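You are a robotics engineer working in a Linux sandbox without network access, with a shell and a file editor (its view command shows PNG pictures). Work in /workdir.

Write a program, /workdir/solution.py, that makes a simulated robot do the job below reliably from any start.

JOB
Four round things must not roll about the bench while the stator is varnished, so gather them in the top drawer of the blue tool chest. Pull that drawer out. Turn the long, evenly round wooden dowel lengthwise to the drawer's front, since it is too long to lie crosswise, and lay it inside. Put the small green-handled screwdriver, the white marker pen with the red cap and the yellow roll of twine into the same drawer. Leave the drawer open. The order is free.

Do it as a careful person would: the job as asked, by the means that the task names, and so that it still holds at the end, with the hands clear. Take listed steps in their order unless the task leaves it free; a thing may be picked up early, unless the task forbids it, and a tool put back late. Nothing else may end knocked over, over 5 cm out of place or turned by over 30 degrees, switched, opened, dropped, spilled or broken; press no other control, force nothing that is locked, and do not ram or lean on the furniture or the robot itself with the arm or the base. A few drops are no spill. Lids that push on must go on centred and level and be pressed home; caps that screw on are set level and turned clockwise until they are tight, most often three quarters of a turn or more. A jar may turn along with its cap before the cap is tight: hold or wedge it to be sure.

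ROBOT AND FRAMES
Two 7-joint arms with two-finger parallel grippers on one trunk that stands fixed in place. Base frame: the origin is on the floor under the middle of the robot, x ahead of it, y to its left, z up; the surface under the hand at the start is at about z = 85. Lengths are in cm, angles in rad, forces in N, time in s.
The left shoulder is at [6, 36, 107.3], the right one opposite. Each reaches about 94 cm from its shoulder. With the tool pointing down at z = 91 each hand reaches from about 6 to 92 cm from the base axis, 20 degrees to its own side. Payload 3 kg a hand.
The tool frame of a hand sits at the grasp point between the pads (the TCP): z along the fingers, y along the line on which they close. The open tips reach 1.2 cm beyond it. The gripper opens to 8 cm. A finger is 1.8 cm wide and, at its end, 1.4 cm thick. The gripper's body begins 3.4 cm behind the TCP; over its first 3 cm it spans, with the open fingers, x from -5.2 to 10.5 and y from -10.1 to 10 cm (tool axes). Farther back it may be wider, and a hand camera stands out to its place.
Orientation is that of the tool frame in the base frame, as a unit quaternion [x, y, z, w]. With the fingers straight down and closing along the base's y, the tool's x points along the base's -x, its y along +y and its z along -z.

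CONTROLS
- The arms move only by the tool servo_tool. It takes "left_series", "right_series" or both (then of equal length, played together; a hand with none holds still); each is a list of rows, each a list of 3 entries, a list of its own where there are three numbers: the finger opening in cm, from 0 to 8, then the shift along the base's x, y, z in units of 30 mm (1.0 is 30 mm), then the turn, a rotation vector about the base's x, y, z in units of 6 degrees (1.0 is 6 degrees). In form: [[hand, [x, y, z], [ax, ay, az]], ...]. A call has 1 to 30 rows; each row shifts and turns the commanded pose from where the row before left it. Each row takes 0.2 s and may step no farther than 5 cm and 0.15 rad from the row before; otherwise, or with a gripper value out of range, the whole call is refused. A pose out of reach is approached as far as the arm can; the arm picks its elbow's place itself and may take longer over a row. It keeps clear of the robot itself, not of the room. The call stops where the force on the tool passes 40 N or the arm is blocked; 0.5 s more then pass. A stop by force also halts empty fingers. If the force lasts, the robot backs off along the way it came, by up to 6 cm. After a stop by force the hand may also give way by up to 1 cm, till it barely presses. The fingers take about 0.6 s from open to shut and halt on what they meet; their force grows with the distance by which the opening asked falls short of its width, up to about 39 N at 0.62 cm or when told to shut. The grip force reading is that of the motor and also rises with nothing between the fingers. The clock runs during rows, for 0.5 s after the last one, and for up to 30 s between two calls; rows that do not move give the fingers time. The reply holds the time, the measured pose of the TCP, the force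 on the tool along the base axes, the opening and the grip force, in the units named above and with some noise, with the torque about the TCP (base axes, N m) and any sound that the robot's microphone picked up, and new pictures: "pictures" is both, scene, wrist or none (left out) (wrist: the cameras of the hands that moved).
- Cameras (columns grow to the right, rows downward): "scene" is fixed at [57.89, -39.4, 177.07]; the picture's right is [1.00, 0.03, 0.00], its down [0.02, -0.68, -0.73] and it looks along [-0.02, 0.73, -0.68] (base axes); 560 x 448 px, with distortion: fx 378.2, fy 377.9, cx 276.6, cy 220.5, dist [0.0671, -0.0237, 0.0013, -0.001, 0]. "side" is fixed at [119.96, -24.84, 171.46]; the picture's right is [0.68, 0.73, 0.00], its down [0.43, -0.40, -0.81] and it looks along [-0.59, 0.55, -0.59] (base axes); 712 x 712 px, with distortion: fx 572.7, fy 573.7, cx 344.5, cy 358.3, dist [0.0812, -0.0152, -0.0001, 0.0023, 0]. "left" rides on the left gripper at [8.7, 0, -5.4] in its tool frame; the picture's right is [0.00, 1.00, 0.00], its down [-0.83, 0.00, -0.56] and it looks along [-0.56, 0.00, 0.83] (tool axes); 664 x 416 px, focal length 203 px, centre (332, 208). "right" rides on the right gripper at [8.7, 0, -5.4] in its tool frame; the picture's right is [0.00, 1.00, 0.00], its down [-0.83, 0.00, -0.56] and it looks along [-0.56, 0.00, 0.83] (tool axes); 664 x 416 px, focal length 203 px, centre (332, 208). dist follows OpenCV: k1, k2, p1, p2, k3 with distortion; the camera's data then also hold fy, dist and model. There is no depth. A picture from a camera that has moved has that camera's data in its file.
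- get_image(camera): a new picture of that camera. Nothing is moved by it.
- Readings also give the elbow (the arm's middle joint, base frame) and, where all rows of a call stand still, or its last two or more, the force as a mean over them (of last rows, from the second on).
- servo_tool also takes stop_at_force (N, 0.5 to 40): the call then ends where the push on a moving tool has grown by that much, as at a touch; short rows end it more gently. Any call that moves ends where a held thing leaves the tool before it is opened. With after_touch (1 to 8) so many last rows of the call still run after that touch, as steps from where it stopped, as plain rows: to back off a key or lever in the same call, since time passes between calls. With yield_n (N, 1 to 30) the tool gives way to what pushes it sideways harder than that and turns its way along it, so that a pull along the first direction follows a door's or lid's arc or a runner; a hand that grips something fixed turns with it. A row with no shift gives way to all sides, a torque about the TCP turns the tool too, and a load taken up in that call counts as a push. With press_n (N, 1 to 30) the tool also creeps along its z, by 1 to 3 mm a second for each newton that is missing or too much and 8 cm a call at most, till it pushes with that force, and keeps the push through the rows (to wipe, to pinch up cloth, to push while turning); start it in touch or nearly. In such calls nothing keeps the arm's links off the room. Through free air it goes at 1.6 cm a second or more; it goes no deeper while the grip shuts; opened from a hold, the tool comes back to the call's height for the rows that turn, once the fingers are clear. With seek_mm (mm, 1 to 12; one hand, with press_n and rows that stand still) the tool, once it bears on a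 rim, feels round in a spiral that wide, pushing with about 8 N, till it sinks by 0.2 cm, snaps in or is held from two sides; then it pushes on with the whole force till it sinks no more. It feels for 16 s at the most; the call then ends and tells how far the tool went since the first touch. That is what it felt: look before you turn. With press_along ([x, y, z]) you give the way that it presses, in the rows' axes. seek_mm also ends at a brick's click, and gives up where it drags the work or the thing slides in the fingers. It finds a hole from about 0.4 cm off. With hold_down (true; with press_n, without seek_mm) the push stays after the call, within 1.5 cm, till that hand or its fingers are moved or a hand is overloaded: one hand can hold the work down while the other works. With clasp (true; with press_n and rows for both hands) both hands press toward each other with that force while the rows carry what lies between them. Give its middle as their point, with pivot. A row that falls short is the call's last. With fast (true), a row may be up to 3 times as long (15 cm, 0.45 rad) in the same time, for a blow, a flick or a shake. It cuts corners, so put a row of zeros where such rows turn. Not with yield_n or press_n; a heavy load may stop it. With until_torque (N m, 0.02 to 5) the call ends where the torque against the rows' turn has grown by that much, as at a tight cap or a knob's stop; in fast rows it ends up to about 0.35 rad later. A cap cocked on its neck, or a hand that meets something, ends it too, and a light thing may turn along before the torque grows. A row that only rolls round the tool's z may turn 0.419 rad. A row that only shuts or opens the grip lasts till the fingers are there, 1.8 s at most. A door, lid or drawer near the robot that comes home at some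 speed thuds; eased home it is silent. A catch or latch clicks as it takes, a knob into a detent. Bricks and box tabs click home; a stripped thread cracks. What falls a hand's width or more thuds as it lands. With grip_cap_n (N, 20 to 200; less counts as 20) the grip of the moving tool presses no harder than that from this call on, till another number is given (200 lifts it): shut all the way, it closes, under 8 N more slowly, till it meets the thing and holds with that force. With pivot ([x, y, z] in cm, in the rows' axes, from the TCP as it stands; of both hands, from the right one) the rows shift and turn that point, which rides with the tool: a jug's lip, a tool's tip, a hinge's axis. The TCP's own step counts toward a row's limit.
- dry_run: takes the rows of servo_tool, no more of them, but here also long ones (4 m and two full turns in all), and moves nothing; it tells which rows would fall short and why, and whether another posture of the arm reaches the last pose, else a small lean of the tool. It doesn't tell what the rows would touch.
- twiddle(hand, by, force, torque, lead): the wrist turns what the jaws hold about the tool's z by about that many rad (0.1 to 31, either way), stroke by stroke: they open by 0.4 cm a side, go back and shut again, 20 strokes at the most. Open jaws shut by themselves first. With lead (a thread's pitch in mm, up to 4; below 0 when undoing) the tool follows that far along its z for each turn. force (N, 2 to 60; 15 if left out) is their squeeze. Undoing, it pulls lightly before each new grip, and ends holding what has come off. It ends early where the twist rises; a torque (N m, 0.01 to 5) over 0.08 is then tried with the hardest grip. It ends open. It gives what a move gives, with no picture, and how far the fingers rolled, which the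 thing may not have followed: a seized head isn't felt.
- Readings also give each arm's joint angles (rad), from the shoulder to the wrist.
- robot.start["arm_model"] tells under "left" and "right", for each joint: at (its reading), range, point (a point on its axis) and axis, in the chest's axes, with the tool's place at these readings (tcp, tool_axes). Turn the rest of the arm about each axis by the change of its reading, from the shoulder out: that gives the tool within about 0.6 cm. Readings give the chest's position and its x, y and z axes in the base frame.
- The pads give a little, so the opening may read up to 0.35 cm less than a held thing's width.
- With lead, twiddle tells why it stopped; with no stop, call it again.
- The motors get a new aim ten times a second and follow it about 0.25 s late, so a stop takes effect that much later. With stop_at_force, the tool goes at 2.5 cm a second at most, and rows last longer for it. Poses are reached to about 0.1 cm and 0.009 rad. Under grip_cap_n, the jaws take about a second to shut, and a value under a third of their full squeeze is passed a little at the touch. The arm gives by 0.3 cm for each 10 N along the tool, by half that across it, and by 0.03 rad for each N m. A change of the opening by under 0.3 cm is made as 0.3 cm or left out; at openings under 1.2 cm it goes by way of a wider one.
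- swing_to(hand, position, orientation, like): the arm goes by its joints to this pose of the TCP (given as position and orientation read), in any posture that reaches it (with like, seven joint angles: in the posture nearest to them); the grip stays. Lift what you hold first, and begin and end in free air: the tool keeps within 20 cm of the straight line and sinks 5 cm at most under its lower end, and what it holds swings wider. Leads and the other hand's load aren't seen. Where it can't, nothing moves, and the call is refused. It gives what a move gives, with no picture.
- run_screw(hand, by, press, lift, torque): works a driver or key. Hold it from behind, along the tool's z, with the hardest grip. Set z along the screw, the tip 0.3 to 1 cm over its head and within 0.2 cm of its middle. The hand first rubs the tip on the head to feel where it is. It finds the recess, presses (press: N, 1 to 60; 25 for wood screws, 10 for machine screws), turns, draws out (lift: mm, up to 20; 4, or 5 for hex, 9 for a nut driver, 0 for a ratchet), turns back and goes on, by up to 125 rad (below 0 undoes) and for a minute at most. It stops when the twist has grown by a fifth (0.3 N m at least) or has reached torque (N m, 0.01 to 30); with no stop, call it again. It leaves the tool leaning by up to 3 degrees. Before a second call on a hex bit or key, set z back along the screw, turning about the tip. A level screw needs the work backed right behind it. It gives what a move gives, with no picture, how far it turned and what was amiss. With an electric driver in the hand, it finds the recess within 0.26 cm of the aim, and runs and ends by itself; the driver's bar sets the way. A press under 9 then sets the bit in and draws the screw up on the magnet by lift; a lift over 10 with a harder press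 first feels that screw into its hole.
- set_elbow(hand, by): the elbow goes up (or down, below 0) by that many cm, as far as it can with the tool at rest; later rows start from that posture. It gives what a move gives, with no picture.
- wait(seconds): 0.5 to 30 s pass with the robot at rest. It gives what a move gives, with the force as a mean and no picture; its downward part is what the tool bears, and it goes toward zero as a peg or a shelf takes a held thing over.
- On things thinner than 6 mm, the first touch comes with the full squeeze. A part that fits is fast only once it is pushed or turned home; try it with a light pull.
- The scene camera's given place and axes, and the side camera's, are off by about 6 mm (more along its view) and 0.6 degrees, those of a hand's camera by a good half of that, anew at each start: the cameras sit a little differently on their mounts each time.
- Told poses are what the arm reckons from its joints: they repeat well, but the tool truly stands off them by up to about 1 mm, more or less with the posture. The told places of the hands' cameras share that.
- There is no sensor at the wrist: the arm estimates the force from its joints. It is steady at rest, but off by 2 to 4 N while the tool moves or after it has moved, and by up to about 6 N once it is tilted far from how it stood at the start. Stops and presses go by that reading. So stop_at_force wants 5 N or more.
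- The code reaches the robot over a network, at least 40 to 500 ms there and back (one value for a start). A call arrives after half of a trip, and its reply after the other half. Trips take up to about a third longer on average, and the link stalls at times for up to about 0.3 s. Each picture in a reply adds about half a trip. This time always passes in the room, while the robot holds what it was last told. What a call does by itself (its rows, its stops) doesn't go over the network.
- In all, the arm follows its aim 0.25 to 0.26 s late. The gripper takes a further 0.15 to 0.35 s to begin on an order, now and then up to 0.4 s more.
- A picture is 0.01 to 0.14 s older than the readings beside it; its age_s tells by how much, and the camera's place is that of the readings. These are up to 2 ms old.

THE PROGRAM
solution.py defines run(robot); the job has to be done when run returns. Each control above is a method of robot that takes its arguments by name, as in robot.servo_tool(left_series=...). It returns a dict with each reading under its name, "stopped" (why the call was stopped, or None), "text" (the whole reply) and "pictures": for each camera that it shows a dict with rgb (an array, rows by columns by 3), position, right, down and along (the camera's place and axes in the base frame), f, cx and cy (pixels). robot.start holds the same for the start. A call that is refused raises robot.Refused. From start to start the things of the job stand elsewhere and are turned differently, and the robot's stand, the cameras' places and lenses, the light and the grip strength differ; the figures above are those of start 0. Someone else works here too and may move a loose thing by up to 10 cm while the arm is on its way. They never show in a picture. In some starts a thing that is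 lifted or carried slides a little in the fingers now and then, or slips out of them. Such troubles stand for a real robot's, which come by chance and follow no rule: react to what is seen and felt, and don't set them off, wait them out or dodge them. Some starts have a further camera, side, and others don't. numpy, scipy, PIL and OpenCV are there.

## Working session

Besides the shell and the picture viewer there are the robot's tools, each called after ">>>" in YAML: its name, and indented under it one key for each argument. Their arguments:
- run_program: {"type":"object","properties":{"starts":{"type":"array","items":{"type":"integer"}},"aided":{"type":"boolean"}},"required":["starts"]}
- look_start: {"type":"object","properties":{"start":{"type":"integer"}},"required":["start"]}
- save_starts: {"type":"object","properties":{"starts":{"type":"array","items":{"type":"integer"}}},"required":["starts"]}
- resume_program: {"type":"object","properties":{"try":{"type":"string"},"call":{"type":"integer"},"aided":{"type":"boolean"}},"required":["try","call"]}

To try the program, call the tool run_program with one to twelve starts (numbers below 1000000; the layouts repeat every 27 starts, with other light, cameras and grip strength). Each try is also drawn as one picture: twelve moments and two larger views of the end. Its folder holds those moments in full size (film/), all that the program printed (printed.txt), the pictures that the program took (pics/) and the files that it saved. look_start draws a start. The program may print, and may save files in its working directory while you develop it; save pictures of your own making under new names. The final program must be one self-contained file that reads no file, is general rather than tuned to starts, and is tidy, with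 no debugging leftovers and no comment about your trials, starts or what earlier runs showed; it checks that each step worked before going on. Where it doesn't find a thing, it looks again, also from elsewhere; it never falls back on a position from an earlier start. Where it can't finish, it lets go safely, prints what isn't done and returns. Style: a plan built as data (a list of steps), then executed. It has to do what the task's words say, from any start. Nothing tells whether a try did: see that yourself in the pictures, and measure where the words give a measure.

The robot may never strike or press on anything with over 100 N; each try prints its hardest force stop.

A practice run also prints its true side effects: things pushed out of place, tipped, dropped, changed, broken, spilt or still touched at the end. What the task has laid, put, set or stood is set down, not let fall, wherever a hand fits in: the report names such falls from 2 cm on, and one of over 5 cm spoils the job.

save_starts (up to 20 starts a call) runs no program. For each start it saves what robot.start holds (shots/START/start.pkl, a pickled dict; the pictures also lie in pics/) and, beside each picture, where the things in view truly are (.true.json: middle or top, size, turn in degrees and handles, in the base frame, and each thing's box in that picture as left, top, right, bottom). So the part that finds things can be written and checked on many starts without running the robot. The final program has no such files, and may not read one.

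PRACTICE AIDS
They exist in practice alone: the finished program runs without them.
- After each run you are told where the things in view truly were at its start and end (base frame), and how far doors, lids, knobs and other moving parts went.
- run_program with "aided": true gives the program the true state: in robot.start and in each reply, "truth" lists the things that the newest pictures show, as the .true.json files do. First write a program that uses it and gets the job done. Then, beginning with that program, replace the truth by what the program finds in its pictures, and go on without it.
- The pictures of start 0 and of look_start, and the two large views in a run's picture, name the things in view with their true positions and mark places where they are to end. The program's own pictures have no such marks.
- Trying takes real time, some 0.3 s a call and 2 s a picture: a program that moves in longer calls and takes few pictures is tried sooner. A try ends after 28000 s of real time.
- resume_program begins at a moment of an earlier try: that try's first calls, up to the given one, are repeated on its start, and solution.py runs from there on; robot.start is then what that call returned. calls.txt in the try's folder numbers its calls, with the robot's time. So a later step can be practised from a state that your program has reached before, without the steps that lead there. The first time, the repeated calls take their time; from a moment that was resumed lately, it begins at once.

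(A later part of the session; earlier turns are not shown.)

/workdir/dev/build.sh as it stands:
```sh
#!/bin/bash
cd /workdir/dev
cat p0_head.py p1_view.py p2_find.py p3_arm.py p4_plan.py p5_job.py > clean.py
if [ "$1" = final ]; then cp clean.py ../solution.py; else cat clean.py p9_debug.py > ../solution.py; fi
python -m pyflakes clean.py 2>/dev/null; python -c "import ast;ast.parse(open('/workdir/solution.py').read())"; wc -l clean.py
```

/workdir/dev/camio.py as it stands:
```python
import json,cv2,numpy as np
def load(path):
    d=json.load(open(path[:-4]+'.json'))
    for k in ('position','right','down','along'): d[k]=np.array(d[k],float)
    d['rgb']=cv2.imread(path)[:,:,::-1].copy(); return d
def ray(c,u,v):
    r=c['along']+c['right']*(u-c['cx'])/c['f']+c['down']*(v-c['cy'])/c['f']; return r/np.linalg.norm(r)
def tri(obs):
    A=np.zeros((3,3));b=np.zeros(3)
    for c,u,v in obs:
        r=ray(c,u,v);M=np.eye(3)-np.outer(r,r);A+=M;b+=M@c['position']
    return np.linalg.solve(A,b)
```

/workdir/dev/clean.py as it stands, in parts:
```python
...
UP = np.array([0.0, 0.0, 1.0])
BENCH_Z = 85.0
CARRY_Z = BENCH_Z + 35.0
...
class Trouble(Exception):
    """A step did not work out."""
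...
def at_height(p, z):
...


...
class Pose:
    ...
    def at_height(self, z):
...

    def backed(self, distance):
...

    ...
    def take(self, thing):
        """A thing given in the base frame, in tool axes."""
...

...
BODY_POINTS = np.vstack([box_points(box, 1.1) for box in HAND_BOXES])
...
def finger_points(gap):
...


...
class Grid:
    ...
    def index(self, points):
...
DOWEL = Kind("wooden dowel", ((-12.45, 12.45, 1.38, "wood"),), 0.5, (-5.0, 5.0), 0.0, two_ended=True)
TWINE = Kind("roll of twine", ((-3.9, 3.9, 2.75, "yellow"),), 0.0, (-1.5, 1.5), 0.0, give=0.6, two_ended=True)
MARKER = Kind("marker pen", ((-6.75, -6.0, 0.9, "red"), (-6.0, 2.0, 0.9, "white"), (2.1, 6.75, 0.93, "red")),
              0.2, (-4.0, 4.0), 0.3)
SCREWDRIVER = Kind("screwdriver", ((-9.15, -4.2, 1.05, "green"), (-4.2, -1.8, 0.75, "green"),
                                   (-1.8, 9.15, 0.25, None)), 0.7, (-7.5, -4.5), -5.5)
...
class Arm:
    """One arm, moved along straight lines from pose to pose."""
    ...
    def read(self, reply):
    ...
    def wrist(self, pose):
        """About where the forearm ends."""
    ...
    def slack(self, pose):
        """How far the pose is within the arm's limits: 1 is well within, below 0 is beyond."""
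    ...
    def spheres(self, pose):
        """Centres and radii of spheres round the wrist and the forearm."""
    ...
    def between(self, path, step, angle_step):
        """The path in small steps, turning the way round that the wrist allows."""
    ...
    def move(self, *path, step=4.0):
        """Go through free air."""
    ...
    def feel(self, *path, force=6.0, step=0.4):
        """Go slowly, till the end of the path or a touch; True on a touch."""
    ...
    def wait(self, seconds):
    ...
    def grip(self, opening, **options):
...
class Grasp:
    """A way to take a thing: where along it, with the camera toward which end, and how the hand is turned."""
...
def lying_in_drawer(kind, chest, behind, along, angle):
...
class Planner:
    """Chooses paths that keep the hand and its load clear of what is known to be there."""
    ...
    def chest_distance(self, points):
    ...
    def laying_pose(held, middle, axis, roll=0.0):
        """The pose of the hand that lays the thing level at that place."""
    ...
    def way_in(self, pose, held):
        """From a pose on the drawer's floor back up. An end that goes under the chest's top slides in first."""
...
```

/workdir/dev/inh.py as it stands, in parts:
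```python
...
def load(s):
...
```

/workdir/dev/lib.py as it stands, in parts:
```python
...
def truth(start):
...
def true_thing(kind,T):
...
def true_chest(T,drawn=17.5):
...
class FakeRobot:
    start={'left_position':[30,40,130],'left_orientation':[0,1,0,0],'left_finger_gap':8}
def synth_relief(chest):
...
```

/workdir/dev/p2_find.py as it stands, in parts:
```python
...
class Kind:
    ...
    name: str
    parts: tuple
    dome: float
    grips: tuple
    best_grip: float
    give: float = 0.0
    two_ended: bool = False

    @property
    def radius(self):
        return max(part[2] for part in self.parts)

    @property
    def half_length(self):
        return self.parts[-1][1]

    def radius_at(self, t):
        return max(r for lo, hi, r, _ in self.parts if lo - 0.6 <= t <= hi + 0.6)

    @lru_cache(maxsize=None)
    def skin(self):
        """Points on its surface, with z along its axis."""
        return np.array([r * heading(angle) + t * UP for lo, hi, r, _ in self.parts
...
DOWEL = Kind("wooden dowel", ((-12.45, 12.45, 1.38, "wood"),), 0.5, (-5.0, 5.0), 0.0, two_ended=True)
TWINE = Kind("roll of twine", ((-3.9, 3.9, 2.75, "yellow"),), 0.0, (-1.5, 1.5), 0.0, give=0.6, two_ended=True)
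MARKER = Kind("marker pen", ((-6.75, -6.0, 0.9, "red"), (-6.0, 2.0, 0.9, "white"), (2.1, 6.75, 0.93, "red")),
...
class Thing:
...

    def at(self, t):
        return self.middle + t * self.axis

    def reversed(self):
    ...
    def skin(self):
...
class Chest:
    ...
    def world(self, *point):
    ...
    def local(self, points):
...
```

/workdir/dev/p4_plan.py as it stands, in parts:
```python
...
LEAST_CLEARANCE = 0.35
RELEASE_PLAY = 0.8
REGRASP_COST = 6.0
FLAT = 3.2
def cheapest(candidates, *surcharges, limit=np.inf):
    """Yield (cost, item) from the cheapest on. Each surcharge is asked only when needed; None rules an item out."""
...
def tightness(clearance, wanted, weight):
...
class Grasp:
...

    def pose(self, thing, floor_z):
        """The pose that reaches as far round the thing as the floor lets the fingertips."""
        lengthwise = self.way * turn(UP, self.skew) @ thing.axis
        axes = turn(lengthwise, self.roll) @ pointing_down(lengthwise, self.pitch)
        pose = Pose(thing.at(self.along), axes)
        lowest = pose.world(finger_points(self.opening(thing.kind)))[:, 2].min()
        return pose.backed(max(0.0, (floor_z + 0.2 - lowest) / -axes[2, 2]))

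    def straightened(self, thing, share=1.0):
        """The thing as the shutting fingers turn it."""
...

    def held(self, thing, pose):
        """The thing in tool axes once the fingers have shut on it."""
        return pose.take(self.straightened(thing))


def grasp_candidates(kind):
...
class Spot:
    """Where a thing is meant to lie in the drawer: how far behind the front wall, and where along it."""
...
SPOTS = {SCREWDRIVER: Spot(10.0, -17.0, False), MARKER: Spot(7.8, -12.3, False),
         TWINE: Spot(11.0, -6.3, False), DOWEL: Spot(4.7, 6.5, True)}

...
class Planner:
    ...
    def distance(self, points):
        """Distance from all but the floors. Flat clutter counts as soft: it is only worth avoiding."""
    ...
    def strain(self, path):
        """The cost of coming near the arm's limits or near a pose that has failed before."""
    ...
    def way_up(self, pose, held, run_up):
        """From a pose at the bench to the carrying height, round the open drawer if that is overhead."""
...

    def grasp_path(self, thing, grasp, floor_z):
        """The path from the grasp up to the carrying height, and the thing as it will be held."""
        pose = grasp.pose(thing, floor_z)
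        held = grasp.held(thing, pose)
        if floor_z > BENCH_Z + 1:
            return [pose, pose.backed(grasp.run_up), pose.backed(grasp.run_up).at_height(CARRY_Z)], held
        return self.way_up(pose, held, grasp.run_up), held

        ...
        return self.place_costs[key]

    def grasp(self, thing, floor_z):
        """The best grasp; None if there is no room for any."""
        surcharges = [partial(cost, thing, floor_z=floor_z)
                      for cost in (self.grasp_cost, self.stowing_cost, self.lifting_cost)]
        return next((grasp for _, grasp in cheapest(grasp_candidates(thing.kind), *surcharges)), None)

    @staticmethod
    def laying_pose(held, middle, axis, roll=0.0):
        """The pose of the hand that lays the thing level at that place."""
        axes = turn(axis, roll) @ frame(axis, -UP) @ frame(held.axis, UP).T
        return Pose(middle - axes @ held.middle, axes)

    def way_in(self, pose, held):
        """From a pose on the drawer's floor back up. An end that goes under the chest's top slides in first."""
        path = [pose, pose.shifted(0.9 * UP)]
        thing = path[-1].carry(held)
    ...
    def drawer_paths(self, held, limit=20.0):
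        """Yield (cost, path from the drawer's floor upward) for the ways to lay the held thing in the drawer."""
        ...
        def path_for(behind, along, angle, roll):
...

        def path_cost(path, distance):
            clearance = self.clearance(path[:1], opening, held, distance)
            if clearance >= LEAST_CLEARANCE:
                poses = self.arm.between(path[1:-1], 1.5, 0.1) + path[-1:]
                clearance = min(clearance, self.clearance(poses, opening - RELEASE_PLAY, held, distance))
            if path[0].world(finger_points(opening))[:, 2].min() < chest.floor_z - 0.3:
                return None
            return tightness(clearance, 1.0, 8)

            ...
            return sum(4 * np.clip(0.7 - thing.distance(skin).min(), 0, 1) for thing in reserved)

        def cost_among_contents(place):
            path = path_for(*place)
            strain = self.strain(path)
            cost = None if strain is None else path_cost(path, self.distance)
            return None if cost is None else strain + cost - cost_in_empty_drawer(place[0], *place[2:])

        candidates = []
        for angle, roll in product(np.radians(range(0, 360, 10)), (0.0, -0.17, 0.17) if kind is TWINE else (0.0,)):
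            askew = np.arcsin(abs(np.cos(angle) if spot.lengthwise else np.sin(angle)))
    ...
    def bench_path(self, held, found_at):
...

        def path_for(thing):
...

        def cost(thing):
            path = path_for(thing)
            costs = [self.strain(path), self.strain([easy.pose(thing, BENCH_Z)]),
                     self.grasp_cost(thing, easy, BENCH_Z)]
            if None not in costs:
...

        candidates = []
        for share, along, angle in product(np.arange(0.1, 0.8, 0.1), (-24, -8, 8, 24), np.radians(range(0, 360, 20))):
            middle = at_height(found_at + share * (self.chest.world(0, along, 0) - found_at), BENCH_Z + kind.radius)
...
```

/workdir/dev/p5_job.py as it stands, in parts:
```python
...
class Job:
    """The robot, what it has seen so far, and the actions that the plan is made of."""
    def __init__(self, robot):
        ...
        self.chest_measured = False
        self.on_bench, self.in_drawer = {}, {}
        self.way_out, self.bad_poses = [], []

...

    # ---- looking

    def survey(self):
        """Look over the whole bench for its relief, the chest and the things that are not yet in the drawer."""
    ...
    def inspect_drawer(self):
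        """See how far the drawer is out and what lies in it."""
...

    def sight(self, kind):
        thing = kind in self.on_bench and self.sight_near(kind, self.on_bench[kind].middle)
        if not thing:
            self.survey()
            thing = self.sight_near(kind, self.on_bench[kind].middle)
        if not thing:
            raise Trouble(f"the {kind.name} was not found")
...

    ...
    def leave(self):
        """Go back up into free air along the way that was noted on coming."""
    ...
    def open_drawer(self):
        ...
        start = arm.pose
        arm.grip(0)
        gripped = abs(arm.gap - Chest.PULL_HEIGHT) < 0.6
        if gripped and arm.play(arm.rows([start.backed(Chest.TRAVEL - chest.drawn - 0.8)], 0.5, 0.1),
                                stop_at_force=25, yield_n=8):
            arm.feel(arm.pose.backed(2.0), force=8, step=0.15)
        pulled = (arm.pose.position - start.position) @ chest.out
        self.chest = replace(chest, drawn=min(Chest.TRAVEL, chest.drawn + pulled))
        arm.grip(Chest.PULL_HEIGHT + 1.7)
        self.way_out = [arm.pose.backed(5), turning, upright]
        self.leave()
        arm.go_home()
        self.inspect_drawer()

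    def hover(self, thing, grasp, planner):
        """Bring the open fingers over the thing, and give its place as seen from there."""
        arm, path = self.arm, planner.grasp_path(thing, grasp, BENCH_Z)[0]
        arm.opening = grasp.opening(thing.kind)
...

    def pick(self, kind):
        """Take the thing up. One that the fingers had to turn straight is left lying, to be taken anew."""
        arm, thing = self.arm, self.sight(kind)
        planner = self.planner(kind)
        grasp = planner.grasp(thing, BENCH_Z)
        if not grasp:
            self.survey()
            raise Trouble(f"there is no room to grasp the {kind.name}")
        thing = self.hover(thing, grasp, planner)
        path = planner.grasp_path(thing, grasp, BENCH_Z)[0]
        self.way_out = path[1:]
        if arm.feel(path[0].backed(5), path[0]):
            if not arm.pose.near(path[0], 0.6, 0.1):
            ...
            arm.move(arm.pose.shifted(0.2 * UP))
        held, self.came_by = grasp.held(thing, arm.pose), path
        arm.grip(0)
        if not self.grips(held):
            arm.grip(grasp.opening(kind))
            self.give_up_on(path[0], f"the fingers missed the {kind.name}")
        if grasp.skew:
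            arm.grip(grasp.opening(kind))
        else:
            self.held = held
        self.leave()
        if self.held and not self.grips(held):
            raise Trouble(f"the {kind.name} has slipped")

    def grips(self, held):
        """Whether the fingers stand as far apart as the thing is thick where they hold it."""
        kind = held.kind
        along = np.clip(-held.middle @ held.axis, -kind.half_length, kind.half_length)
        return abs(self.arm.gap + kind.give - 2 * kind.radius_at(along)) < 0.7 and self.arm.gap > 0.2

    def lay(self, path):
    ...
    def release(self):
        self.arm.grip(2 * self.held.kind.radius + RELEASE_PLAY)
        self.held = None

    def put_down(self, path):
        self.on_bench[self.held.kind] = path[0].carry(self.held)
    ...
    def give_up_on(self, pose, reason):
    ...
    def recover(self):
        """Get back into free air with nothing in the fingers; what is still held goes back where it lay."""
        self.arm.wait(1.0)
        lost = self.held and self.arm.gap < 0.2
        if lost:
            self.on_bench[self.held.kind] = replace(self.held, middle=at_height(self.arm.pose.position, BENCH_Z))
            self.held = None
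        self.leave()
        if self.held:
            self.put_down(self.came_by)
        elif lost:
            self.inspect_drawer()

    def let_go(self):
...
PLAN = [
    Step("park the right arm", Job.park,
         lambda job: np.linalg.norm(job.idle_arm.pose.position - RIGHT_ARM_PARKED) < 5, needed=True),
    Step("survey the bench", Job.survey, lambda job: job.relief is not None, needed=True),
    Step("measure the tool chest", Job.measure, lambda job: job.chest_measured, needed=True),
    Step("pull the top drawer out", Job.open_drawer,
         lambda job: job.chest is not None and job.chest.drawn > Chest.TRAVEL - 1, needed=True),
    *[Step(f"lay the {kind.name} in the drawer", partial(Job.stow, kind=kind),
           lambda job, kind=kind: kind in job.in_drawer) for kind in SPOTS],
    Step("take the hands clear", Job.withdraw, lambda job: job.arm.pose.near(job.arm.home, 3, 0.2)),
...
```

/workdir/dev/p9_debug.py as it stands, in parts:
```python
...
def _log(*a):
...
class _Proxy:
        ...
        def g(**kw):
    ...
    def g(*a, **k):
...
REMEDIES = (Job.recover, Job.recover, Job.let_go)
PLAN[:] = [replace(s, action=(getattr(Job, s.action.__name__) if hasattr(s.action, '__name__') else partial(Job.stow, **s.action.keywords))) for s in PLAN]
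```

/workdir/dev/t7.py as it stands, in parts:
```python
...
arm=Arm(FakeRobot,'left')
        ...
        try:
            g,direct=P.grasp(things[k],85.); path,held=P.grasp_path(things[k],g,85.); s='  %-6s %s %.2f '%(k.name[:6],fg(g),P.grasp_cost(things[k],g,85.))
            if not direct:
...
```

```bash
cd /workdir/runs && for s in 23 25; do grep -n "find_thing\|place cost\|^< grasp\|measure_chest\|^! " 011_start$s/log.txt | grep -v "f0.[0-2][0-9] err" | awk '/find_thing wooden/&&c++==1{p=1} {b[NR]=$0} END{for(i=NR-22;i<=NR-6;i++)print b[i]}' | cut -c1-140; grep "measure_chest" 011_start$s/log.txt; echo; done; grep -h "place cost" 011*/log.txt | grep "23.38" | sort | uniq -c | sort -k4 -n | cut -c1-70 | tail -20
```

```text
375:< find_thing wooden [57.1  35.93 86.38] yaw60 f0.85 err(-0.0 -0.1 0.1 -0) [0.4s]
376:  place cost 3.27 at [10.99  6.5  23.38] ang 90 n3 [0.2s]
377:  place cost 3.27 at [10.99  6.5  23.38] ang -90 n3 [0.2s]
378:  place cost 3.27 at [10.99  6.5  23.38] ang 90 n3 [0.1s]
379:  place cost 3.27 at [10.99  6.5  23.38] ang -90 n3 [0.1s]
380:  place cost 3.27 at [10.99  6.5  23.38] ang 90 n3 [0.2s]
381:  place cost 3.27 at [10.99  6.5  23.38] ang -90 n3 [0.2s]
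383:  place cost 3.27 at [10.99  6.5  23.38] ang 90 n3 [0.1s]
384:  place cost 3.27 at [10.99  6.5  23.38] ang -90 n3 [0.1s]
391:  place cost 3.27 at [10.99  6.5  23.38] ang 90 n3 [0.1s]
392:  place cost 3.27 at [10.99  6.5  23.38] ang -90 n3 [0.1s]
396:  place cost 3.27 at [10.99  6.5  23.38] ang 90 n3 [0.1s]
397:  place cost 3.27 at [10.99  6.5  23.38] ang -90 n3 [0.1s]
402:< grasp Grasp(t0.0 way-1 p0 r0 k0 play3.0 run7) [5.3s]
417:  place cost 3.38 at [10.99  6.5  23.38] ang 90 n3 [0.1s]
437:< find_thing screwd [ 49.07  66.78 108.05] yaw59 f0.95 err(-0.0 0.0 0.0 -0) [0.9s]
438:< find_thing marker [ 52.37  62.81 107.93] yaw-122 f0.74 err(-0.3 0.0 0.0 -1) [0.6s]
< measure_chest chest [66.36 63.03 85.  ] 238.74 drawn 0.00 f0.55 err [-0.05  0.32  0.  ] [0.3s]

282:  place cost 3.00 at [10.6   6.5  23.38] ang -90 n3 [0.1s]
283:  place cost 3.00 at [10.6   6.5  23.38] ang 90 n3 [0.1s]
284:  place cost 3.00 at [10.6   6.5  23.38] ang -90 n3 [0.1s]
285:  place cost 3.00 at [10.6   6.5  23.38] ang 90 n3 [0.1s]
286:  place cost 3.00 at [10.6   6.5  23.38] ang -90 n3 [0.1s]
287:  place cost 3.00 at [10.6   6.5  23.38] ang 90 n3 [0.1s]
288:  place cost 3.00 at [10.6   6.5  23.38] ang -90 n3 [0.1s]
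290:  place cost 3.00 at [10.6   6.5  23.38] ang 90 n3 [0.1s]
291:  place cost 3.00 at [10.6   6.5  23.38] ang -90 n3 [0.1s]
298:  place cost 3.00 at [10.6   6.5  23.38] ang 90 n3 [0.1s]
299:  place cost 3.00 at [10.6   6.5  23.38] ang -90 n3 [0.1s]
300:  place cost 3.00 at [10.6   6.5  23.38] ang 90 n3 [0.1s]
301:  place cost 3.00 at [10.6   6.5  23.38] ang -90 n3 [0.1s]
306:< grasp Grasp(t0.0 way1 p0 r0 k0 play3.0 run7) [4.3s]
321:  place cost 2.51 at [11.    6.5  23.38] ang -90 n3 [0.1s]
341:< find_thing screwd [ 49.74  66.21 108.05] yaw58 f0.93 err(-0.2 0.0 0.0 -0) [0.6s]
342:< find_thing marker [ 52.84  61.87 107.93] yaw-122 f0.72 err(-0.2 -0.1 0.0 -1) [0.4s]
< measure_chest chest [66.19 62.75 85.  ] 238.74 drawn 0.00 f0.67 err [-0.38  0.33  0.  ] [0.4s]

      1   place cost 3.87 at [10.6   3.7  23.38] ang -90 n3 [0.2s]
      1   place cost 3.87 at [10.6   3.7  23.38] ang 90 n3 [0.2s]
      1   place cost 3.91 at [10.59  3.7  23.38] ang -90 n3 [0.2s]
      1   place cost 3.91 at [10.59  3.7  23.38] ang 90 n3 [0.2s]
      1   place cost 4.11 at [10.6   2.3  23.38] ang -90 n3 [0.2s]
      1   place cost 4.11 at [10.6   2.3  23.38] ang 90 n3 [0.2s]
      1   place cost 4.15 at [10.59  2.3  23.38] ang -90 n3 [0.2s]
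      1   place cost 4.15 at [10.59  2.3  23.38] ang 90 n3 [0.2s]
      1   place cost 4.15 at [11.    3.   23.38] ang -90 n3 [0.2s]
      1   place cost 4.15 at [11.    3.   23.38] ang 90 n3 [0.1s]
      1   place cost 4.21 at [10.97  3.   23.38] ang -90 n3 [0.2s]
      1   place cost 4.21 at [10.97  3.   23.38] ang 90 n3 [0.1s]
      1   place cost 4.53 at [10.6   2.3  23.38] ang -90 n3 [0.2s]
      1   place cost 4.53 at [10.6   2.3  23.38] ang 90 n3 [0.3s]
      1   place cost 4.57 at [10.59  2.3  23.38] ang -90 n3 [0.2s]
      1   place cost 4.57 at [10.59  2.3  23.38] ang 90 n3 [0.2s]
      1   place cost 4.59 at [10.97  1.6  23.38] ang -90 n3 [0.5s]
      1   place cost 4.59 at [11.    3.   23.38] ang -90 n3 [0.1s]
      1   place cost 4.97 at [10.6   2.3  23.38] ang -90 n3 [0.2s]
      1   place cost 5.01 at [10.59  2.3  23.38] ang -90 n3 [0.2s]
```

```bash
cd /workdir/runs && grep -n "measure_drawer\|find_thing [rm]\|^< grasp\|^! \|> stow\|no more\|place cost" 011_start23/log.txt | grep -v "f0.[0-2][0-9] err" | sed 's/\[[0-9.]*s\]//; s/^[0-9]*://' | uniq -c | sed -n '14,75p' | cut -c1-130
```

```text
      1 > stow ()
      1 < find_thing marker [37.8  26.64 85.93] yaw28 f0.86 err(0.0 0.0 0.0 -1) 
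      1   place cost 0.18 at [  7.89 -11.6   22.93] ang -180 n3 
      1   place cost 0.18 at [  7.89 -11.6   22.93] ang 0 n3 
      1 < grasp Grasp(t0.3 way1 p0 r0 k0 play3.0 run7) 
      1   place cost 0.18 at [  7.89 -11.6   22.93] ang 0 n3 
      1 < measure_drawer chest [66.36 63.03 85.  ] 238.74 drawn 17.70 f0.55 err [-0.05  0.32  0.  ] 
      1 < find_thing marker [ 52.37  62.76 107.93] yaw-122 f0.74 err(-0.2 0.1 0.0 -1) 
      1 > stow ()
      1 < find_thing roll o [62.08 26.84 87.75] yaw-24 f0.71 err(0.2 0.0 0.0 2) 
      1   place cost 4.92 at [ 6.29 -4.9  24.75] ang -180 n3 
      1   place cost 4.92 at [ 6.29 -4.9  24.75] ang 0 n3 
      1   place cost 5.19 at [ 7.49 -4.9  24.75] ang -180 n3 
      1   place cost 1.38 at [ 5.09 -5.6  24.75] ang 0 n3 
      1   place cost 1.38 at [ 5.09 -5.6  24.75] ang -180 n3 
      1   place cost 5.19 at [ 7.49 -4.9  24.75] ang 0 n3 
      1 < grasp Grasp(t-1.0 way-1 p0 r0 k0 play3.0 run7) 
      1   place cost 1.46 at [ 5.09 -5.6  24.75] ang 180 n3 
      1 < measure_drawer chest [66.36 63.03 85.  ] 238.74 drawn 17.70 f0.55 err [-0.05  0.32  0.  ] 
      1 < find_thing marker [ 52.33  62.79 107.93] yaw-122 f0.73 err(-0.2 0.0 0.0 -1) 
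      1 < find_thing roll o [ 58.98  61.67 109.75] yaw-120 f0.87 err(0.2 0.0 0.0 0) 
      1 > stow ()
      1   place cost 3.27 at [10.99  6.5  23.38] ang 90 n3 
      1   place cost 3.27 at [10.99  6.5  23.38] ang -90 n3 
      1   place cost 3.27 at [10.99  6.5  23.38] ang 90 n3 
      1   place cost 3.27 at [10.99  6.5  23.38] ang -90 n3 
      1   place cost 3.27 at [10.99  6.5  23.38] ang 90 n3 
      1   place cost 3.27 at [10.99  6.5  23.38] ang -90 n3 
      1   place cost 3.27 at [10.99  6.5  23.38] ang 90 n3 
      1   place cost 3.27 at [10.99  6.5  23.38] ang -90 n3 
      1   place cost 3.27 at [10.99  6.5  23.38] ang 90 n3 
      1   place cost 3.27 at [10.99  6.5  23.38] ang -90 n3 
      1   no more places 
      1   place cost 3.27 at [10.99  6.5  23.38] ang 90 n3 
      1   place cost 3.27 at [10.99  6.5  23.38] ang -90 n3 
      3   no more places 
      1   place cost 3.27 at [10.99  6.5  23.38] ang 90 n3 
      1   place cost 3.27 at [10.99  6.5  23.38] ang -90 n3 
      3   no more places 
      1   place cost 3.27 at [10.99  6.5  23.38] ang 90 n3 
      1   place cost 3.27 at [10.99  6.5  23.38] ang -90 n3 
      9   no more places 
      1 < grasp Grasp(t0.0 way-1 p0 r0 k0 play3.0 run7) 
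      1   no more places 
      1   place cost 3.27 at [10.99  6.5  23.38] ang 90 n3 
      1   place cost 3.27 at [10.99  6.5  23.38] ang -90 n3 
      1   place cost 3.27 at [10.99  6.5  23.38] ang 90 n3 
      1   place cost 3.27 at [10.99  6.5  23.38] ang -90 n3 
      1   place cost 3.27 at [10.99  6.5  23.38] ang 90 n3 
      1   place cost 3.27 at [10.99  6.5  23.38] ang -90 n3 
      1   no more places 
      1   place cost 3.27 at [10.99  6.5  23.38] ang 90 n3 
      1   place cost 3.27 at [10.99  6.5  23.38] ang -90 n3 
      6   no more places 
      1   place cost 3.27 at [10.99  6.5  23.38] ang 90 n3 
      1   place cost 3.27 at [10.99  6.5  23.38] ang -90 n3 
      3   no more places 
      1   place cost 3.27 at [10.99  6.5  23.38] ang 90 n3 
      1   place cost 3.27 at [10.99  6.5  23.38] ang -90 n3 
      4   no more places 
      1 < grasp Grasp(t0.0 way-1 p0 r0 k0 play3.0 run7) 
      1   no more places 
```

```bash
cd /workdir/dev && python - <<'E'
s=open('p4_plan.py').read()
s=s.replace("DOWEL: Spot(4.7, 6.5, True)","DOWEL: Spot(4.9, 6.5, True)")
s=s.replace("product(np.arange(0.1, 0.8, 0.1), (-24","product(np.arange(0, 0.8, 0.1), (-24")
# the floor follows from the thing's own height
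s=s.replace('''    def pose(self, thing, floor_z):
        """The pose that reaches as far round the thing as the floor lets the fingertips."""''','''    def pose(self, thing):
        """The pose that reaches as far round the lying thing as its floor lets the fingertips."""''')
s=s.replace("(floor_z + 0.2 - lowest)","(thing.floor_z + 0.2 - lowest)")
s=s.replace('''    def held(self, thing, pose):
        """The thing in tool axes once the fingers have shut on it."""
        return pose.take(self.straightened(thing))
''','''    def held(self, thing):
        """The thing in tool axes once the fingers have shut on it."""
        return self.pose(thing).take(self.straightened(thing))
''')
a=s.index("    def grasp_path(self"); b=s.index("    @staticmethod\n    def laying_pose")
s=s[:a]+'''    def grasp_path(self, thing, grasp):
        """The path from the grasp up to the carrying height."""
        pose = grasp.pose(thing)
        if thing.floor_z > BENCH_Z + 1:
            return [pose, pose.backed(7.0), pose.backed(7.0).at_height(CARRY_Z)]
        return self.way_up(pose, grasp.held(thing), grasp.run_up)

    def grasp_cost(self, thing, grasp):
        pose = grasp.pose(thing)
        if np.linalg.norm(thing.at(grasp.along) - pose.position) > 0.85 or self.arm.slack(pose) < 0:
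            return None
        if thing.distance(pose.world(BODY_POINTS)).min() < LEAST_CLEARANCE:
            return None
        if grasp.skew:
            swept = np.vstack([grasp.straightened(thing, share).skin() for share in (0.5, 1.0)])
            if self.distance(np.vstack([swept, swept + FLAT * UP])).min() < 0:
                return None
        return tightness(self.clearance([pose], grasp.opening(thing.kind)), 2.0, 9)

    def lifting_cost(self, thing, grasp):
        path = self.grasp_path(thing, grasp)
        poses, opening = self.arm.between(path, 3.0, 0.2), grasp.opening(thing.kind)
        clearance = min(self.clearance(poses[1:2], opening), self.clearance(poses[2:], opening, grasp.held(thing)))
        return None if clearance < LEAST_CLEARANCE else self.strain(path)

    def stowing_cost(self, thing, grasp):
        """What it costs to get the thing into the drawer once it is held that way."""
        key = (grasp.along, grasp.way, grasp.pitch)
        if key not in self.place_costs:
            self.place_costs[key] = REGRASP_COST
            if thing.kind.grips[0] <= grasp.along <= thing.kind.grips[1]:
                self.place_costs[key] = next(self.drawer_paths(grasp.held(thing), REGRASP_COST), (REGRASP_COST,))[0]
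        return self.place_costs[key]

    def grasp(self, thing):
        """The best grasp; None if there is no room for any."""
        surcharges = [partial(cost, thing) for cost in (self.grasp_cost, self.stowing_cost, self.lifting_cost)]
        return next((grasp for _, grasp in cheapest(grasp_candidates(thing.kind), *surcharges)), None)

'''+s[b:]
s=s.replace('''            costs = [self.strain(path), self.strain([easy.pose(thing, BENCH_Z)]),
                     self.grasp_cost(thing, easy, BENCH_Z)]''','''            costs = [self.strain(path), self.strain([easy.pose(thing)]), self.grasp_cost(thing, easy)]''')
open('p4_plan.py','w').write(s)

s=open('p2_find.py').read()
s=s.replace('''    def at(self, t):
        return self.middle + t * self.axis
''','''    @property
    def floor_z(self):
        return self.middle[2] - self.kind.radius

    def at(self, t):
        return self.middle + t * self.axis
''')
open('p2_find.py','w').write(s)

s=open('p5_job.py').read()
s=s.replace("planner.grasp_path(thing, grasp, BENCH_Z)[0]","planner.grasp_path(thing, grasp)")
s=s.replace('''        arm, thing = self.arm, self.sight(kind)
        planner = self.planner(kind)
        grasp = planner.grasp(thing, BENCH_Z)
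        if not grasp:
            self.survey()
            raise Trouble(f"there is no room to grasp the {kind.name}")
''','''        arm, thing = self.arm, self.sight(kind)
        planner = self.planner(kind)
        grasp = planner.grasp(thing)
        if not grasp:
            self.fallen.discard(kind)
            self.survey()
            raise Trouble(f"there is no room to grasp the {kind.name}")
''')
s=s.replace("if arm.feel(path[0].backed(5), path[0]):","if arm.feel(path[0].backed(5), path[0], force=7):")
s=s.replace('''        held, self.came_by = grasp.held(thing, arm.pose), path
        arm.grip(0)
        if not self.grips(held):
            arm.grip(grasp.opening(kind))
            self.give_up_on(path[0], f"the fingers missed the {kind.name}")
        if grasp.skew:
            arm.grip(grasp.opening(kind))
        else:
            self.held = held
        self.leave()
        if self.held and not self.grips(held):
            raise Trouble(f"the {kind.name} has slipped")

    def grips(self, held):
        """Whether the fingers stand as far apart as the thing is thick where they hold it."""
        kind = held.kind
        along = np.clip(-held.middle @ held.axis, -kind.half_length, kind.half_length)
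        return abs(self.arm.gap + kind.give - 2 * kind.radius_at(along)) < 0.7 and self.arm.gap > 0.2
''','''        arm.grip(0)
        if not grasp.fits(kind, arm.gap):
            arm.grip(grasp.opening(kind))
            self.give_up_on(path[0], f"the fingers missed the {kind.name}")
        if grasp.skew:
            arm.grip(grasp.opening(kind))
        else:
            self.held, self.came_by = grasp.held(thing), path
        self.leave()
        if self.held and not grasp.fits(kind, arm.gap):
            raise Trouble(f"the {kind.name} has slipped")
''')
s=s.replace('''        self.arm.grip(2 * self.held.kind.radius + RELEASE_PLAY)
        self.held = None
''','''        self.arm.grip(2 * self.held.kind.radius + RELEASE_PLAY)
        self.fallen.discard(self.held.kind)
        self.held = None
''')
s=s.replace('''    def sight(self, kind):
        thing = kind''','''    def sight(self, kind):
        if kind in self.in_drawer:
            self.inspect_drawer()
        if kind in self.in_drawer:
            return self.in_drawer[kind]
        thing = kind''')
s=s.replace('''        self.arm.wait(1.0)
        lost = self.held and self.arm.gap < 0.2
        if lost:
            self.on_bench[self.held.kind] = replace(self.held, middle=at_height(self.arm.pose.position, BENCH_Z))
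            self.held = None
        self.leave()
        if self.held:
            self.put_down(self.came_by)
        elif lost:
            self.inspect_drawer()
''','''        arm, load = self.arm, self.held
        arm.wait(1.0)
        if load and arm.gap < 0.2:
            self.on_bench[load.kind] = replace(load, middle=at_height(arm.pose.position, BENCH_Z))
            self.fallen.add(load.kind)
            self.held = None
        self.leave()
        if self.held:
            self.put_down(self.came_by)
        if load:
            self.inspect_drawer()
''')
s=s.replace("self.on_bench, self.in_drawer = {}, {}","self.on_bench, self.in_drawer, self.fallen = {}, {}, set()")
s=s.replace('''    # ---- looking
''','''    def is_stowed(self, kind):
        """Whether it was seen in the drawer, turned as it should be, and was laid there rather than dropped."""
        thing = self.in_drawer.get(kind)
        if not thing or kind in self.fallen:
            return False
        return not SPOTS[kind].lengthwise or abs(thing.axis @ self.chest.out) < np.sin(np.radians(15))

    # ---- looking
''')
s=s.replace('''partial(Job.stow, kind=kind),
           lambda job, kind=kind: kind in job.in_drawer) for kind in SPOTS],''','''partial(Job.stow, kind=kind), partial(Job.is_stowed, kind=kind))
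      for kind in SPOTS],''')
open('p5_job.py','w').write(s)

s=open('p4_plan.py').read()
s=s.replace('''    def pose(self, thing):
        """The pose that reaches''','''    def fits(self, kind, gap):
        """Whether shut fingers with this gap have the thing between them."""
        return gap > 0.2 and abs(gap + kind.give - 2 * kind.radius_at(self.along)) < 0.7

    def pose(self, thing):
        """The pose that reaches''')
open('p4_plan.py','w').write(s)

d=open('p9_debug.py').read()
d=d.replace("""PLAN[:] =""","""# injected drops: DROP maps the start's first left x reading to nothing; all starts share the rule
_DROPS = {}
_lay = Job.lay
def _lay_drop(self, path):
    k = self.held.kind
    if _DROPS.get(k) and path[0].position[2] > 100:
        frac = _DROPS.pop(k); arm = self.arm
        ps = arm.between([arm.pose, path[-1]], 2.5, 0.1); arm.move(ps[min(len(ps) - 1, int(frac * len(ps)))])
        _log('INJECT drop', k.name, self.chest.local(arm.pose.position))
        arm.grip(2 * k.radius + 0.8); arm.wait(0.5); arm.grip(0); raise Trouble('injected drop')
    return _lay(self, path)
Job.lay = _lay_drop
#INJECT
PLAN[:] =""")
open('p9_debug.py','w').write(d)
E
sed -i 's/g,direct=P.grasp(things\[k\],85.); path,held=P.grasp_path(things\[k\],g,85.)/g=P.grasp(things[k]); held=g.held(things[k]); direct=P.stowing_cost(things[k],g)<REGRASP_COST/g; s/P.grasp_cost(things\[k\],g,85.)/P.grasp_cost(things[k],g)/' t7.py; sed -i "s/'left_finger_gap':8}/'left_finger_gap':8,'left_joint angles':[0]*7}/" lib.py
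./build.sh && (timeout 570 python t7.py 0 1 2 3 4 5 6 7 8 9 10 11 12 13 > /tmp/a1.txt 2>&1 & timeout 570 python t7.py 14 15 16 17 18 19 20 21 22 23 24 25 26 > /tmp/a2.txt 2>&1; wait; cat /tmp/a1.txt /tmp/a2.txt | awk '/^layout/{l=$2;next} /REGRASP|FAIL|k-|k18|k35|Error|missing/{print l,$0}' | cut -c1-200; grep -h "wooden" /tmp/a?.txt | sed 's/.*->//; s/\[[0-9.]*s\]//' | sort | uniq -c; grep -c layout /tmp/a?.txt)
```

```text
1481 clean.py
2   screwd Grasp(t-6.5 way-1 p0 r0 k-35 play3.0 run7) 0.00  -> 0.75 [  5.7 -16.3] ang -180 n5 [10.7s]
4   screwd Grasp(t-5.5 way-1 p15 r0 k18 play3.0 run7) 2.43  -> 1.23 [  5.7 -17. ] ang -170 n5 [6.2s]
5   screwd Grasp(t-5.5 way-1 p15 r0 k35 play3.0 run7) 0.28  -> 0.79 [  5.7 -16.3] ang -180 n5 [3.7s]
7   screwd Grasp(t-5.5 way1 p-15 r0 k0 play3.0 run7) 0.09  REGRASP [54.1   9.4  86.05] Grasp(t-5.5 way-1 p0 r0 k0 play3.0 run7) -> 0.79 [  5.7 -16.3] ang -180 n5 [9.0s]
13   marker Grasp(t0.3 way1 p15 r0 k-18 play3.0 run7) 0.00  -> 0.75 [  7.9 -11.6] ang 0 n3 [7.5s]
14   screwd Grasp(t-7.5 way-1 p0 r0 k18 play3.0 run7) 1.43  -> 0.71 [  5.7 -16.3] ang -180 n5 [5.8s]
15   screwd Grasp(t-4.5 way1 p-15 r0 k0 play3.0 run7) 1.43  REGRASP [51.64 16.53 86.05] Grasp(t-5.5 way-1 p0 r0 k0 play3.0 run7) -> 0.79 [  5.7 -16.3] ang -180 n5 [9.3s]
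17   screwd Grasp(t-5.5 way-1 p15 r0 k18 play3.0 run7) 5.32  -> 0.79 [  5.7 -16.3] ang -180 n5 [5.3s]
21   screwd Grasp(t4.5 way-1 p0 r0 k0 play3.0 run7) 0.02  REGRASP [59.65 24.13 86.05] Grasp(t-5.5 way-1 p0 r0 k0 play3.0 run7) -> 0.79 [  5.7 -16.3] ang -180 n5 [8.5s]
21    wooden dowel FAIL StopIteration() [16.4s]
24   screwd Grasp(t-7.5 way-1 p15 r0 k18 play3.0 run7) 1.04  -> 0.98 [  5.7 -16.3] ang -180 n5 [6.7s]
24    wooden dowel FAIL StopIteration() [16.3s]
      2    wooden dowel FAIL StopIteration() 
     11  2.86 [10.8  6.5] ang 90 n3 
     10  2.87 [10.8  5.8] ang 90 n3 
      2  3.41 [10.8  5.8] ang 90 n3 
      2  4.37 [10.8  3. ] ang 90 n3 
/tmp/a1.txt:14
/tmp/a2.txt:13
```

```bash
cd /workdir/dev && grep -A4 "layout 21\|layout 24\|layout 22" /tmp/a2.txt | cut -c1-200; cat > t14.py <<'E'
from lib import *
arm=Arm(FakeRobot,'left'); T=truth(0); chest=true_chest(T); rel=synth_relief(chest)
P=Planner(arm,chest,rel,[],[]); th=true_thing(DOWEL,T); g=Grasp(0.,-1,0,0,0,3.,7.); held=g.held(th); print(held.middle)
for behind in np.arange(4.3,5.6,0.2):
    t=lying_in_drawer(DOWEL,chest,behind,6.5,np.pi/2); p=P.laying_pose(held,t.middle,t.axis)
    print('%.1f'%behind,[round(float(P.chest_distance(p.world(x)).min()),2) for x in (BODY_POINTS,finger_points(3.6),held.skin())],(P.chest_distance(arm.spheres(p)[0])-arm.spheres(p)[1]).min())
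E
python t14.py
```

```text
layout 21
  screwd Grasp(t4.5 way-1 p0 r0 k0 play3.0 run7) 0.02  REGRASP [59.65 24.13 86.05] Grasp(t-5.5 way-1 p0 r0 k0 play3.0 run7) -> 0.79 [  5.7 -16.3] ang -180 n5 [8.5s]
  marker Grasp(t0.3 way1 p0 r0 k0 play3.0 run7) 0.00  -> 0.18 [  7.9 -11.6] ang 0 n3 [0.3s]
  roll o Grasp(t-1.0 way-1 p0 r0 k0 play3.0 run7) 0.15  -> 2.98 [ 5.1 -5.6] ang -180 n3 [30.5s]
   wooden dowel FAIL StopIteration() [16.4s]
layout 22
  screwd Grasp(t-7.5 way1 p0 r0 k0 play3.0 run7) 0.00  -> 1.10 [  5.7 -16.3] ang -180 n5 [6.7s]
  marker Grasp(t0.3 way-1 p0 r0 k0 play3.0 run7) 2.59  -> 0.18 [  7.9 -11.6] ang -180 n3 [0.8s]
  roll o Grasp(t-1.0 way-1 p0 r0 k0 play3.0 run7) 0.27  -> 2.31 [ 5.1 -4.9] ang -180 n3 [12.0s]
  wooden Grasp(t0.0 way-1 p0 r0 k0 play3.0 run7) 0.00  -> 2.87 [10.8  5.8] ang 90 n3 [5.1s]
--
layout 24
  screwd Grasp(t-7.5 way-1 p15 r0 k18 play3.0 run7) 1.04  -> 0.98 [  5.7 -16.3] ang -180 n5 [6.7s]
  marker Grasp(t0.3 way1 p0 r0 k0 play3.0 run7) 0.00  -> 0.18 [  7.9 -11.6] ang 0 n3 [0.4s]
  roll o Grasp(t-1.0 way-1 p0 r0 k0 play3.0 run7) 0.15  -> 2.98 [ 5.1 -5.6] ang -180 n3 [29.5s]
   wooden dowel FAIL StopIteration() [16.3s]
[0.   0.   0.02]
4.3 [0.7, 0.2, 2.05] 8.229965464267359
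4.5 [0.7, 0.22, 2.05] 8.29732797176585
4.7 [0.7, 0.36, 2.05] 8.367383946707111
4.9 [0.6, 0.54, 2.05] 8.440090634130872
5.1 [0.4, 0.73, 2.05] 8.51540461270329
5.3 [0.2, 0.92, 2.05] 8.568619973654727
5.5 [-0.0, 1.12, 2.05] 8.41362932732715
```

```bash
cd /workdir/dev && python - <<'E'
s=open('p4_plan.py').read()
a=s.index("        def path_cost(path, distance):"); b=s.index("        candidates = []\n        for angle, roll")
s=s[:a]+'''        def path_cost(path, distance, load):
            clearance = self.clearance(path[:1], opening, load, distance)
            if clearance >= LEAST_CLEARANCE:
                poses = self.arm.between(path[1:-1], 1.5, 0.1) + path[-1:]
                clearance = min(clearance, self.clearance(poses, opening - RELEASE_PLAY, load, distance))
            if path[0].world(finger_points(opening))[:, 2].min() < chest.floor_z - 0.3:
                return None
            return tightness(clearance, 1.0, 8)

        @lru_cache(maxsize=None)
        def cost_in_empty_drawer(behind, angle, roll):
            return path_cost(path_for(behind, 0.0, angle, roll), self.chest_distance, held)

        @lru_cache(maxsize=None)
        def cost_of_room(behind, along, angle):
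            """It should keep off the places of the things to come; at a pinch it may nudge one that lies there."""
            skin = lying_in_drawer(kind, chest, behind, along, angle).skin()
            return sum(min(most, 10 * max(0, 0.8 - thing.distance(skin).min()) ** 2)
                       for things, most in ((self.others, np.inf), (reserved, 5)) for thing in things)

        def cost_among_contents(place):
            path = path_for(*place)
            strain = self.strain(path)
            cost = None if strain is None else path_cost(path, self.distance, None)
            return None if cost is None else strain + max(0, cost - cost_in_empty_drawer(place[0], *place[2:]))

'''+s[b:]
open('p4_plan.py','w').write(s)
s=open('p2_find.py').read()
s=s.replace('0.0, (-1.5, 1.5), 0.0, give=0.6','0.0, (-2.0, 2.0), 0.0, give=0.6')
open('p2_find.py','w').write(s)
E
./build.sh && (timeout 570 python t7.py 0 1 2 3 4 5 6 7 8 9 10 11 12 13 > /tmp/a1.txt 2>&1 & timeout 570 python t7.py 14 15 16 17 18 19 20 21 22 23 24 25 26 > /tmp/a2.txt 2>&1; wait; cat /tmp/a1.txt /tmp/a2.txt | awk '/^layout/{l=$2;next} /REGRASP|FAIL|Error|missing/{print l,$0}' | cut -c1-200; for k in wooden "roll o" marker screwd; do grep -h "$k" /tmp/a?.txt | sed 's/.*->//; s/\[[0-9.]*s\]//' | sort | uniq -c | sort -rn | head -6; echo; done; grep -h "roll o" /tmp/a?.txt | head -4; grep -c layout /tmp/a?.txt)
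```

```text
1481 clean.py
7   screwd Grasp(t-5.5 way1 p-15 r0 k0 play3.0 run7) 0.09  REGRASP [54.1   9.4  86.05] Grasp(t-5.5 way-1 p0 r0 k0 play3.0 run7) -> 0.79 [  5.7 -16.3] ang -180 n5 [9.5s]
15   screwd Grasp(t-4.5 way1 p-15 r0 k0 play3.0 run7) 1.43  REGRASP [51.64 16.53 86.05] Grasp(t-5.5 way-1 p0 r0 k0 play3.0 run7) -> 0.79 [  5.7 -16.3] ang -180 n5 [8.5s]
21   screwd Grasp(t4.5 way-1 p0 r0 k0 play3.0 run7) 0.02  REGRASP [59.65 24.13 86.05] Grasp(t-5.5 way-1 p0 r0 k0 play3.0 run7) -> 0.79 [  5.7 -16.3] ang -180 n5 [9.7s]
21    wooden dowel FAIL StopIteration() [18.0s]
24    wooden dowel FAIL StopIteration() [18.7s]
      7  3.15 [10.8  6.5] ang 90 n3 
      6  3.68 [10.8  6.5] ang 90 n3 
      4  3.68 [10.8  6.5] ang -90 n3 
      4  3.15 [10.8  6.5] ang -90 n3 
      2  4.20 [10.8  6.5] ang -90 n3 
      2  3.39 [10.8  3. ] ang -90 n3 

     23  2.63 [ 5.1 -4.9] ang -180 n3 
      2  3.31 [ 5.1 -5.6] ang -180 n3 
      2  0.67 [ 4.7 -4.9] ang 0 n3 

     21  0.18 [  7.9 -11.6] ang 0 n3 
      4  0.18 [  7.9 -11.6] ang -180 n3 
      1  1.67 [  7.1 -11.6] ang 0 n5 
      1  0.75 [  7.9 -11.6] ang 0 n3 

     16  0.79 [  5.7 -16.3] ang -180 n5 
      5  1.10 [  5.7 -16.3] ang -180 n5 
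      3  0.71 [  5.7 -16.3] ang -180 n5 
      1  1.23 [  5.7 -17. ] ang -170 n5 
      1  0.98 [  5.7 -16.3] ang -180 n5 
      1  0.75 [  5.7 -16.3] ang -180 n5 

  roll o Grasp(t-1.0 way-1 p0 r0 k0 play3.0 run7) 0.15  -> 2.63 [ 5.1 -4.9] ang -180 n3 [22.0s]
  roll o Grasp(t-1.0 way-1 p0 r0 k0 play3.0 run7) 0.27  -> 2.63 [ 5.1 -4.9] ang -180 n3 [19.1s]
  roll o Grasp(t-1.0 way-1 p0 r0 k0 play3.0 run7) 0.15  -> 2.63 [ 5.1 -4.9] ang -180 n3 [18.4s]
  roll o Grasp(t-1.0 way-1 p0 r0 k0 play3.0 run7) 0.15  -> 2.63 [ 5.1 -4.9] ang -180 n3 [17.9s]
/tmp/a1.txt:14
/tmp/a2.txt:13
```

```bash
cd /workdir/dev && cat > t14.py <<'E'
from lib import *
arm=Arm(FakeRobot,'left')
for st in (21,3,0):
    T=truth(st); chest=true_chest(T); rel=synth_relief(chest); print(st,chest.origin,T['top tool chest drawer']['handles'],T['top tool chest drawer']['centre'])
    others=[lying_in_drawer(TWINE,chest,10.6,-5.6,0)]
    P=Planner(arm,chest,rel,others,[]); th=true_thing(DOWEL,T); g=Grasp(0.,-1,0,0,0,3.,7.); held=g.held(th)
    for along in (0,2,4,6.5):
        t=lying_in_drawer(DOWEL,chest,4.9,along,np.pi/2); p=P.laying_pose(held,t.middle,t.axis); path=P.way_in(p,held)
        print(along,[round(float(P.distance(p.world(x)).min()),2) for x in (BODY_POINTS,finger_points(3.6))],[round(arm.slack(q),2) for q in path],[round(float(np.linalg.norm(arm.wrist(q)-arm.shoulder)),1) for q in path])
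T=truth(0); chest=true_chest(T); rel=synth_relief(chest); things={k:true_thing(k,T) for k in SPOTS}
things[SCREWDRIVER]=lying_in_drawer(SCREWDRIVER,chest,10,-16.3,np.pi); things[MARKER]=lying_in_drawer(MARKER,chest,7.8,-11.6,0)
P=Planner(arm,chest,rel,[v for v in things.values() if v.kind is not TWINE],[])
for al in (-2,-1.5,-1,0,1,2):
  for way in (-1,1):
    g=Grasp(al,way,0,0,0,3.,7.); t=time.time(); print(al,way,P.grasp_cost(things[TWINE],g),P.stowing_cost(things[TWINE],g),P.lifting_cost(things[TWINE],g),'%.1f'%(time.time()-t))
E
python t14.py
```

```text
21 [81.65 52.91 85.  ] [[79.9, 50.0, 109.2]] [84.9, 58.2, 108.0]
0 [0.6, 0.54] [1, 1, np.float64(-0.1)] [65.5, 65.9, 70.3]
2 [0.41, 0.54] [np.float64(0.98), np.float64(0.88), np.float64(-0.57)] [67.1, 67.4, 71.7]
4 [0.41, 0.54] [np.float64(0.47), np.float64(0.37), np.float64(-1.05)] [68.6, 68.9, 73.2]
6.5 [0.5, 0.54] [np.float64(-0.18), np.float64(-0.27), np.float64(-1.66)] [70.5, 70.8, 75.0]
3 [71.65 67.91 85.  ] [[69.9, 65.0, 109.2]] [74.8, 73.2, 108.0]
0 [0.6, 0.54] [1, 1, 1] [59.7, 60.0, 64.9]
2 [0.41, 0.54] [1, 1, 1] [60.8, 61.2, 65.9]
4 [0.41, 0.54] [1, 1, np.float64(0.98)] [62.0, 62.4, 67.1]
6.5 [0.5, 0.54] [1, 1, np.float64(0.5)] [63.6, 63.9, 68.5]
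0 [71.65 62.91 85.  ] [[69.9, 60.0, 109.2]] [74.8, 68.2, 108.0]
0 [0.6, 0.54] [1, 1, 1] [58.2, 58.5, 63.5]
2 [0.41, 0.54] [1, 1, 1] [59.5, 59.8, 64.7]
4 [0.41, 0.54] [1, 1, 1] [60.8, 61.1, 65.9]
6.5 [0.5, 0.54] [1, 1, np.float64(0.86)] [62.4, 62.8, 67.4]
-2 -1 3.5245580648734895 0.6700000000001043 0.0 0.7
-2 1 None 6.0 None 4.6
-1.5 -1 1.2846441176973258 0.6700000000000834 0.0 0.3
-1.5 1 None 6.0 None 4.5
-1 -1 0.1512021233748193 2.633639979470662 0.0 1.5
-1 1 None 6.0 None 5.4
0 -1 0.0 5.9100000000000605 0.0 5.6
0 1 None 5.910000000000072 None 4.7
1 -1 0.0 6.0 0.0 4.5
1 1 None 2.633639979470632 None 1.4
2 -1 0.0 6.0 0.0 4.9
2 1 None 0.670000000000104 None 0.3
```

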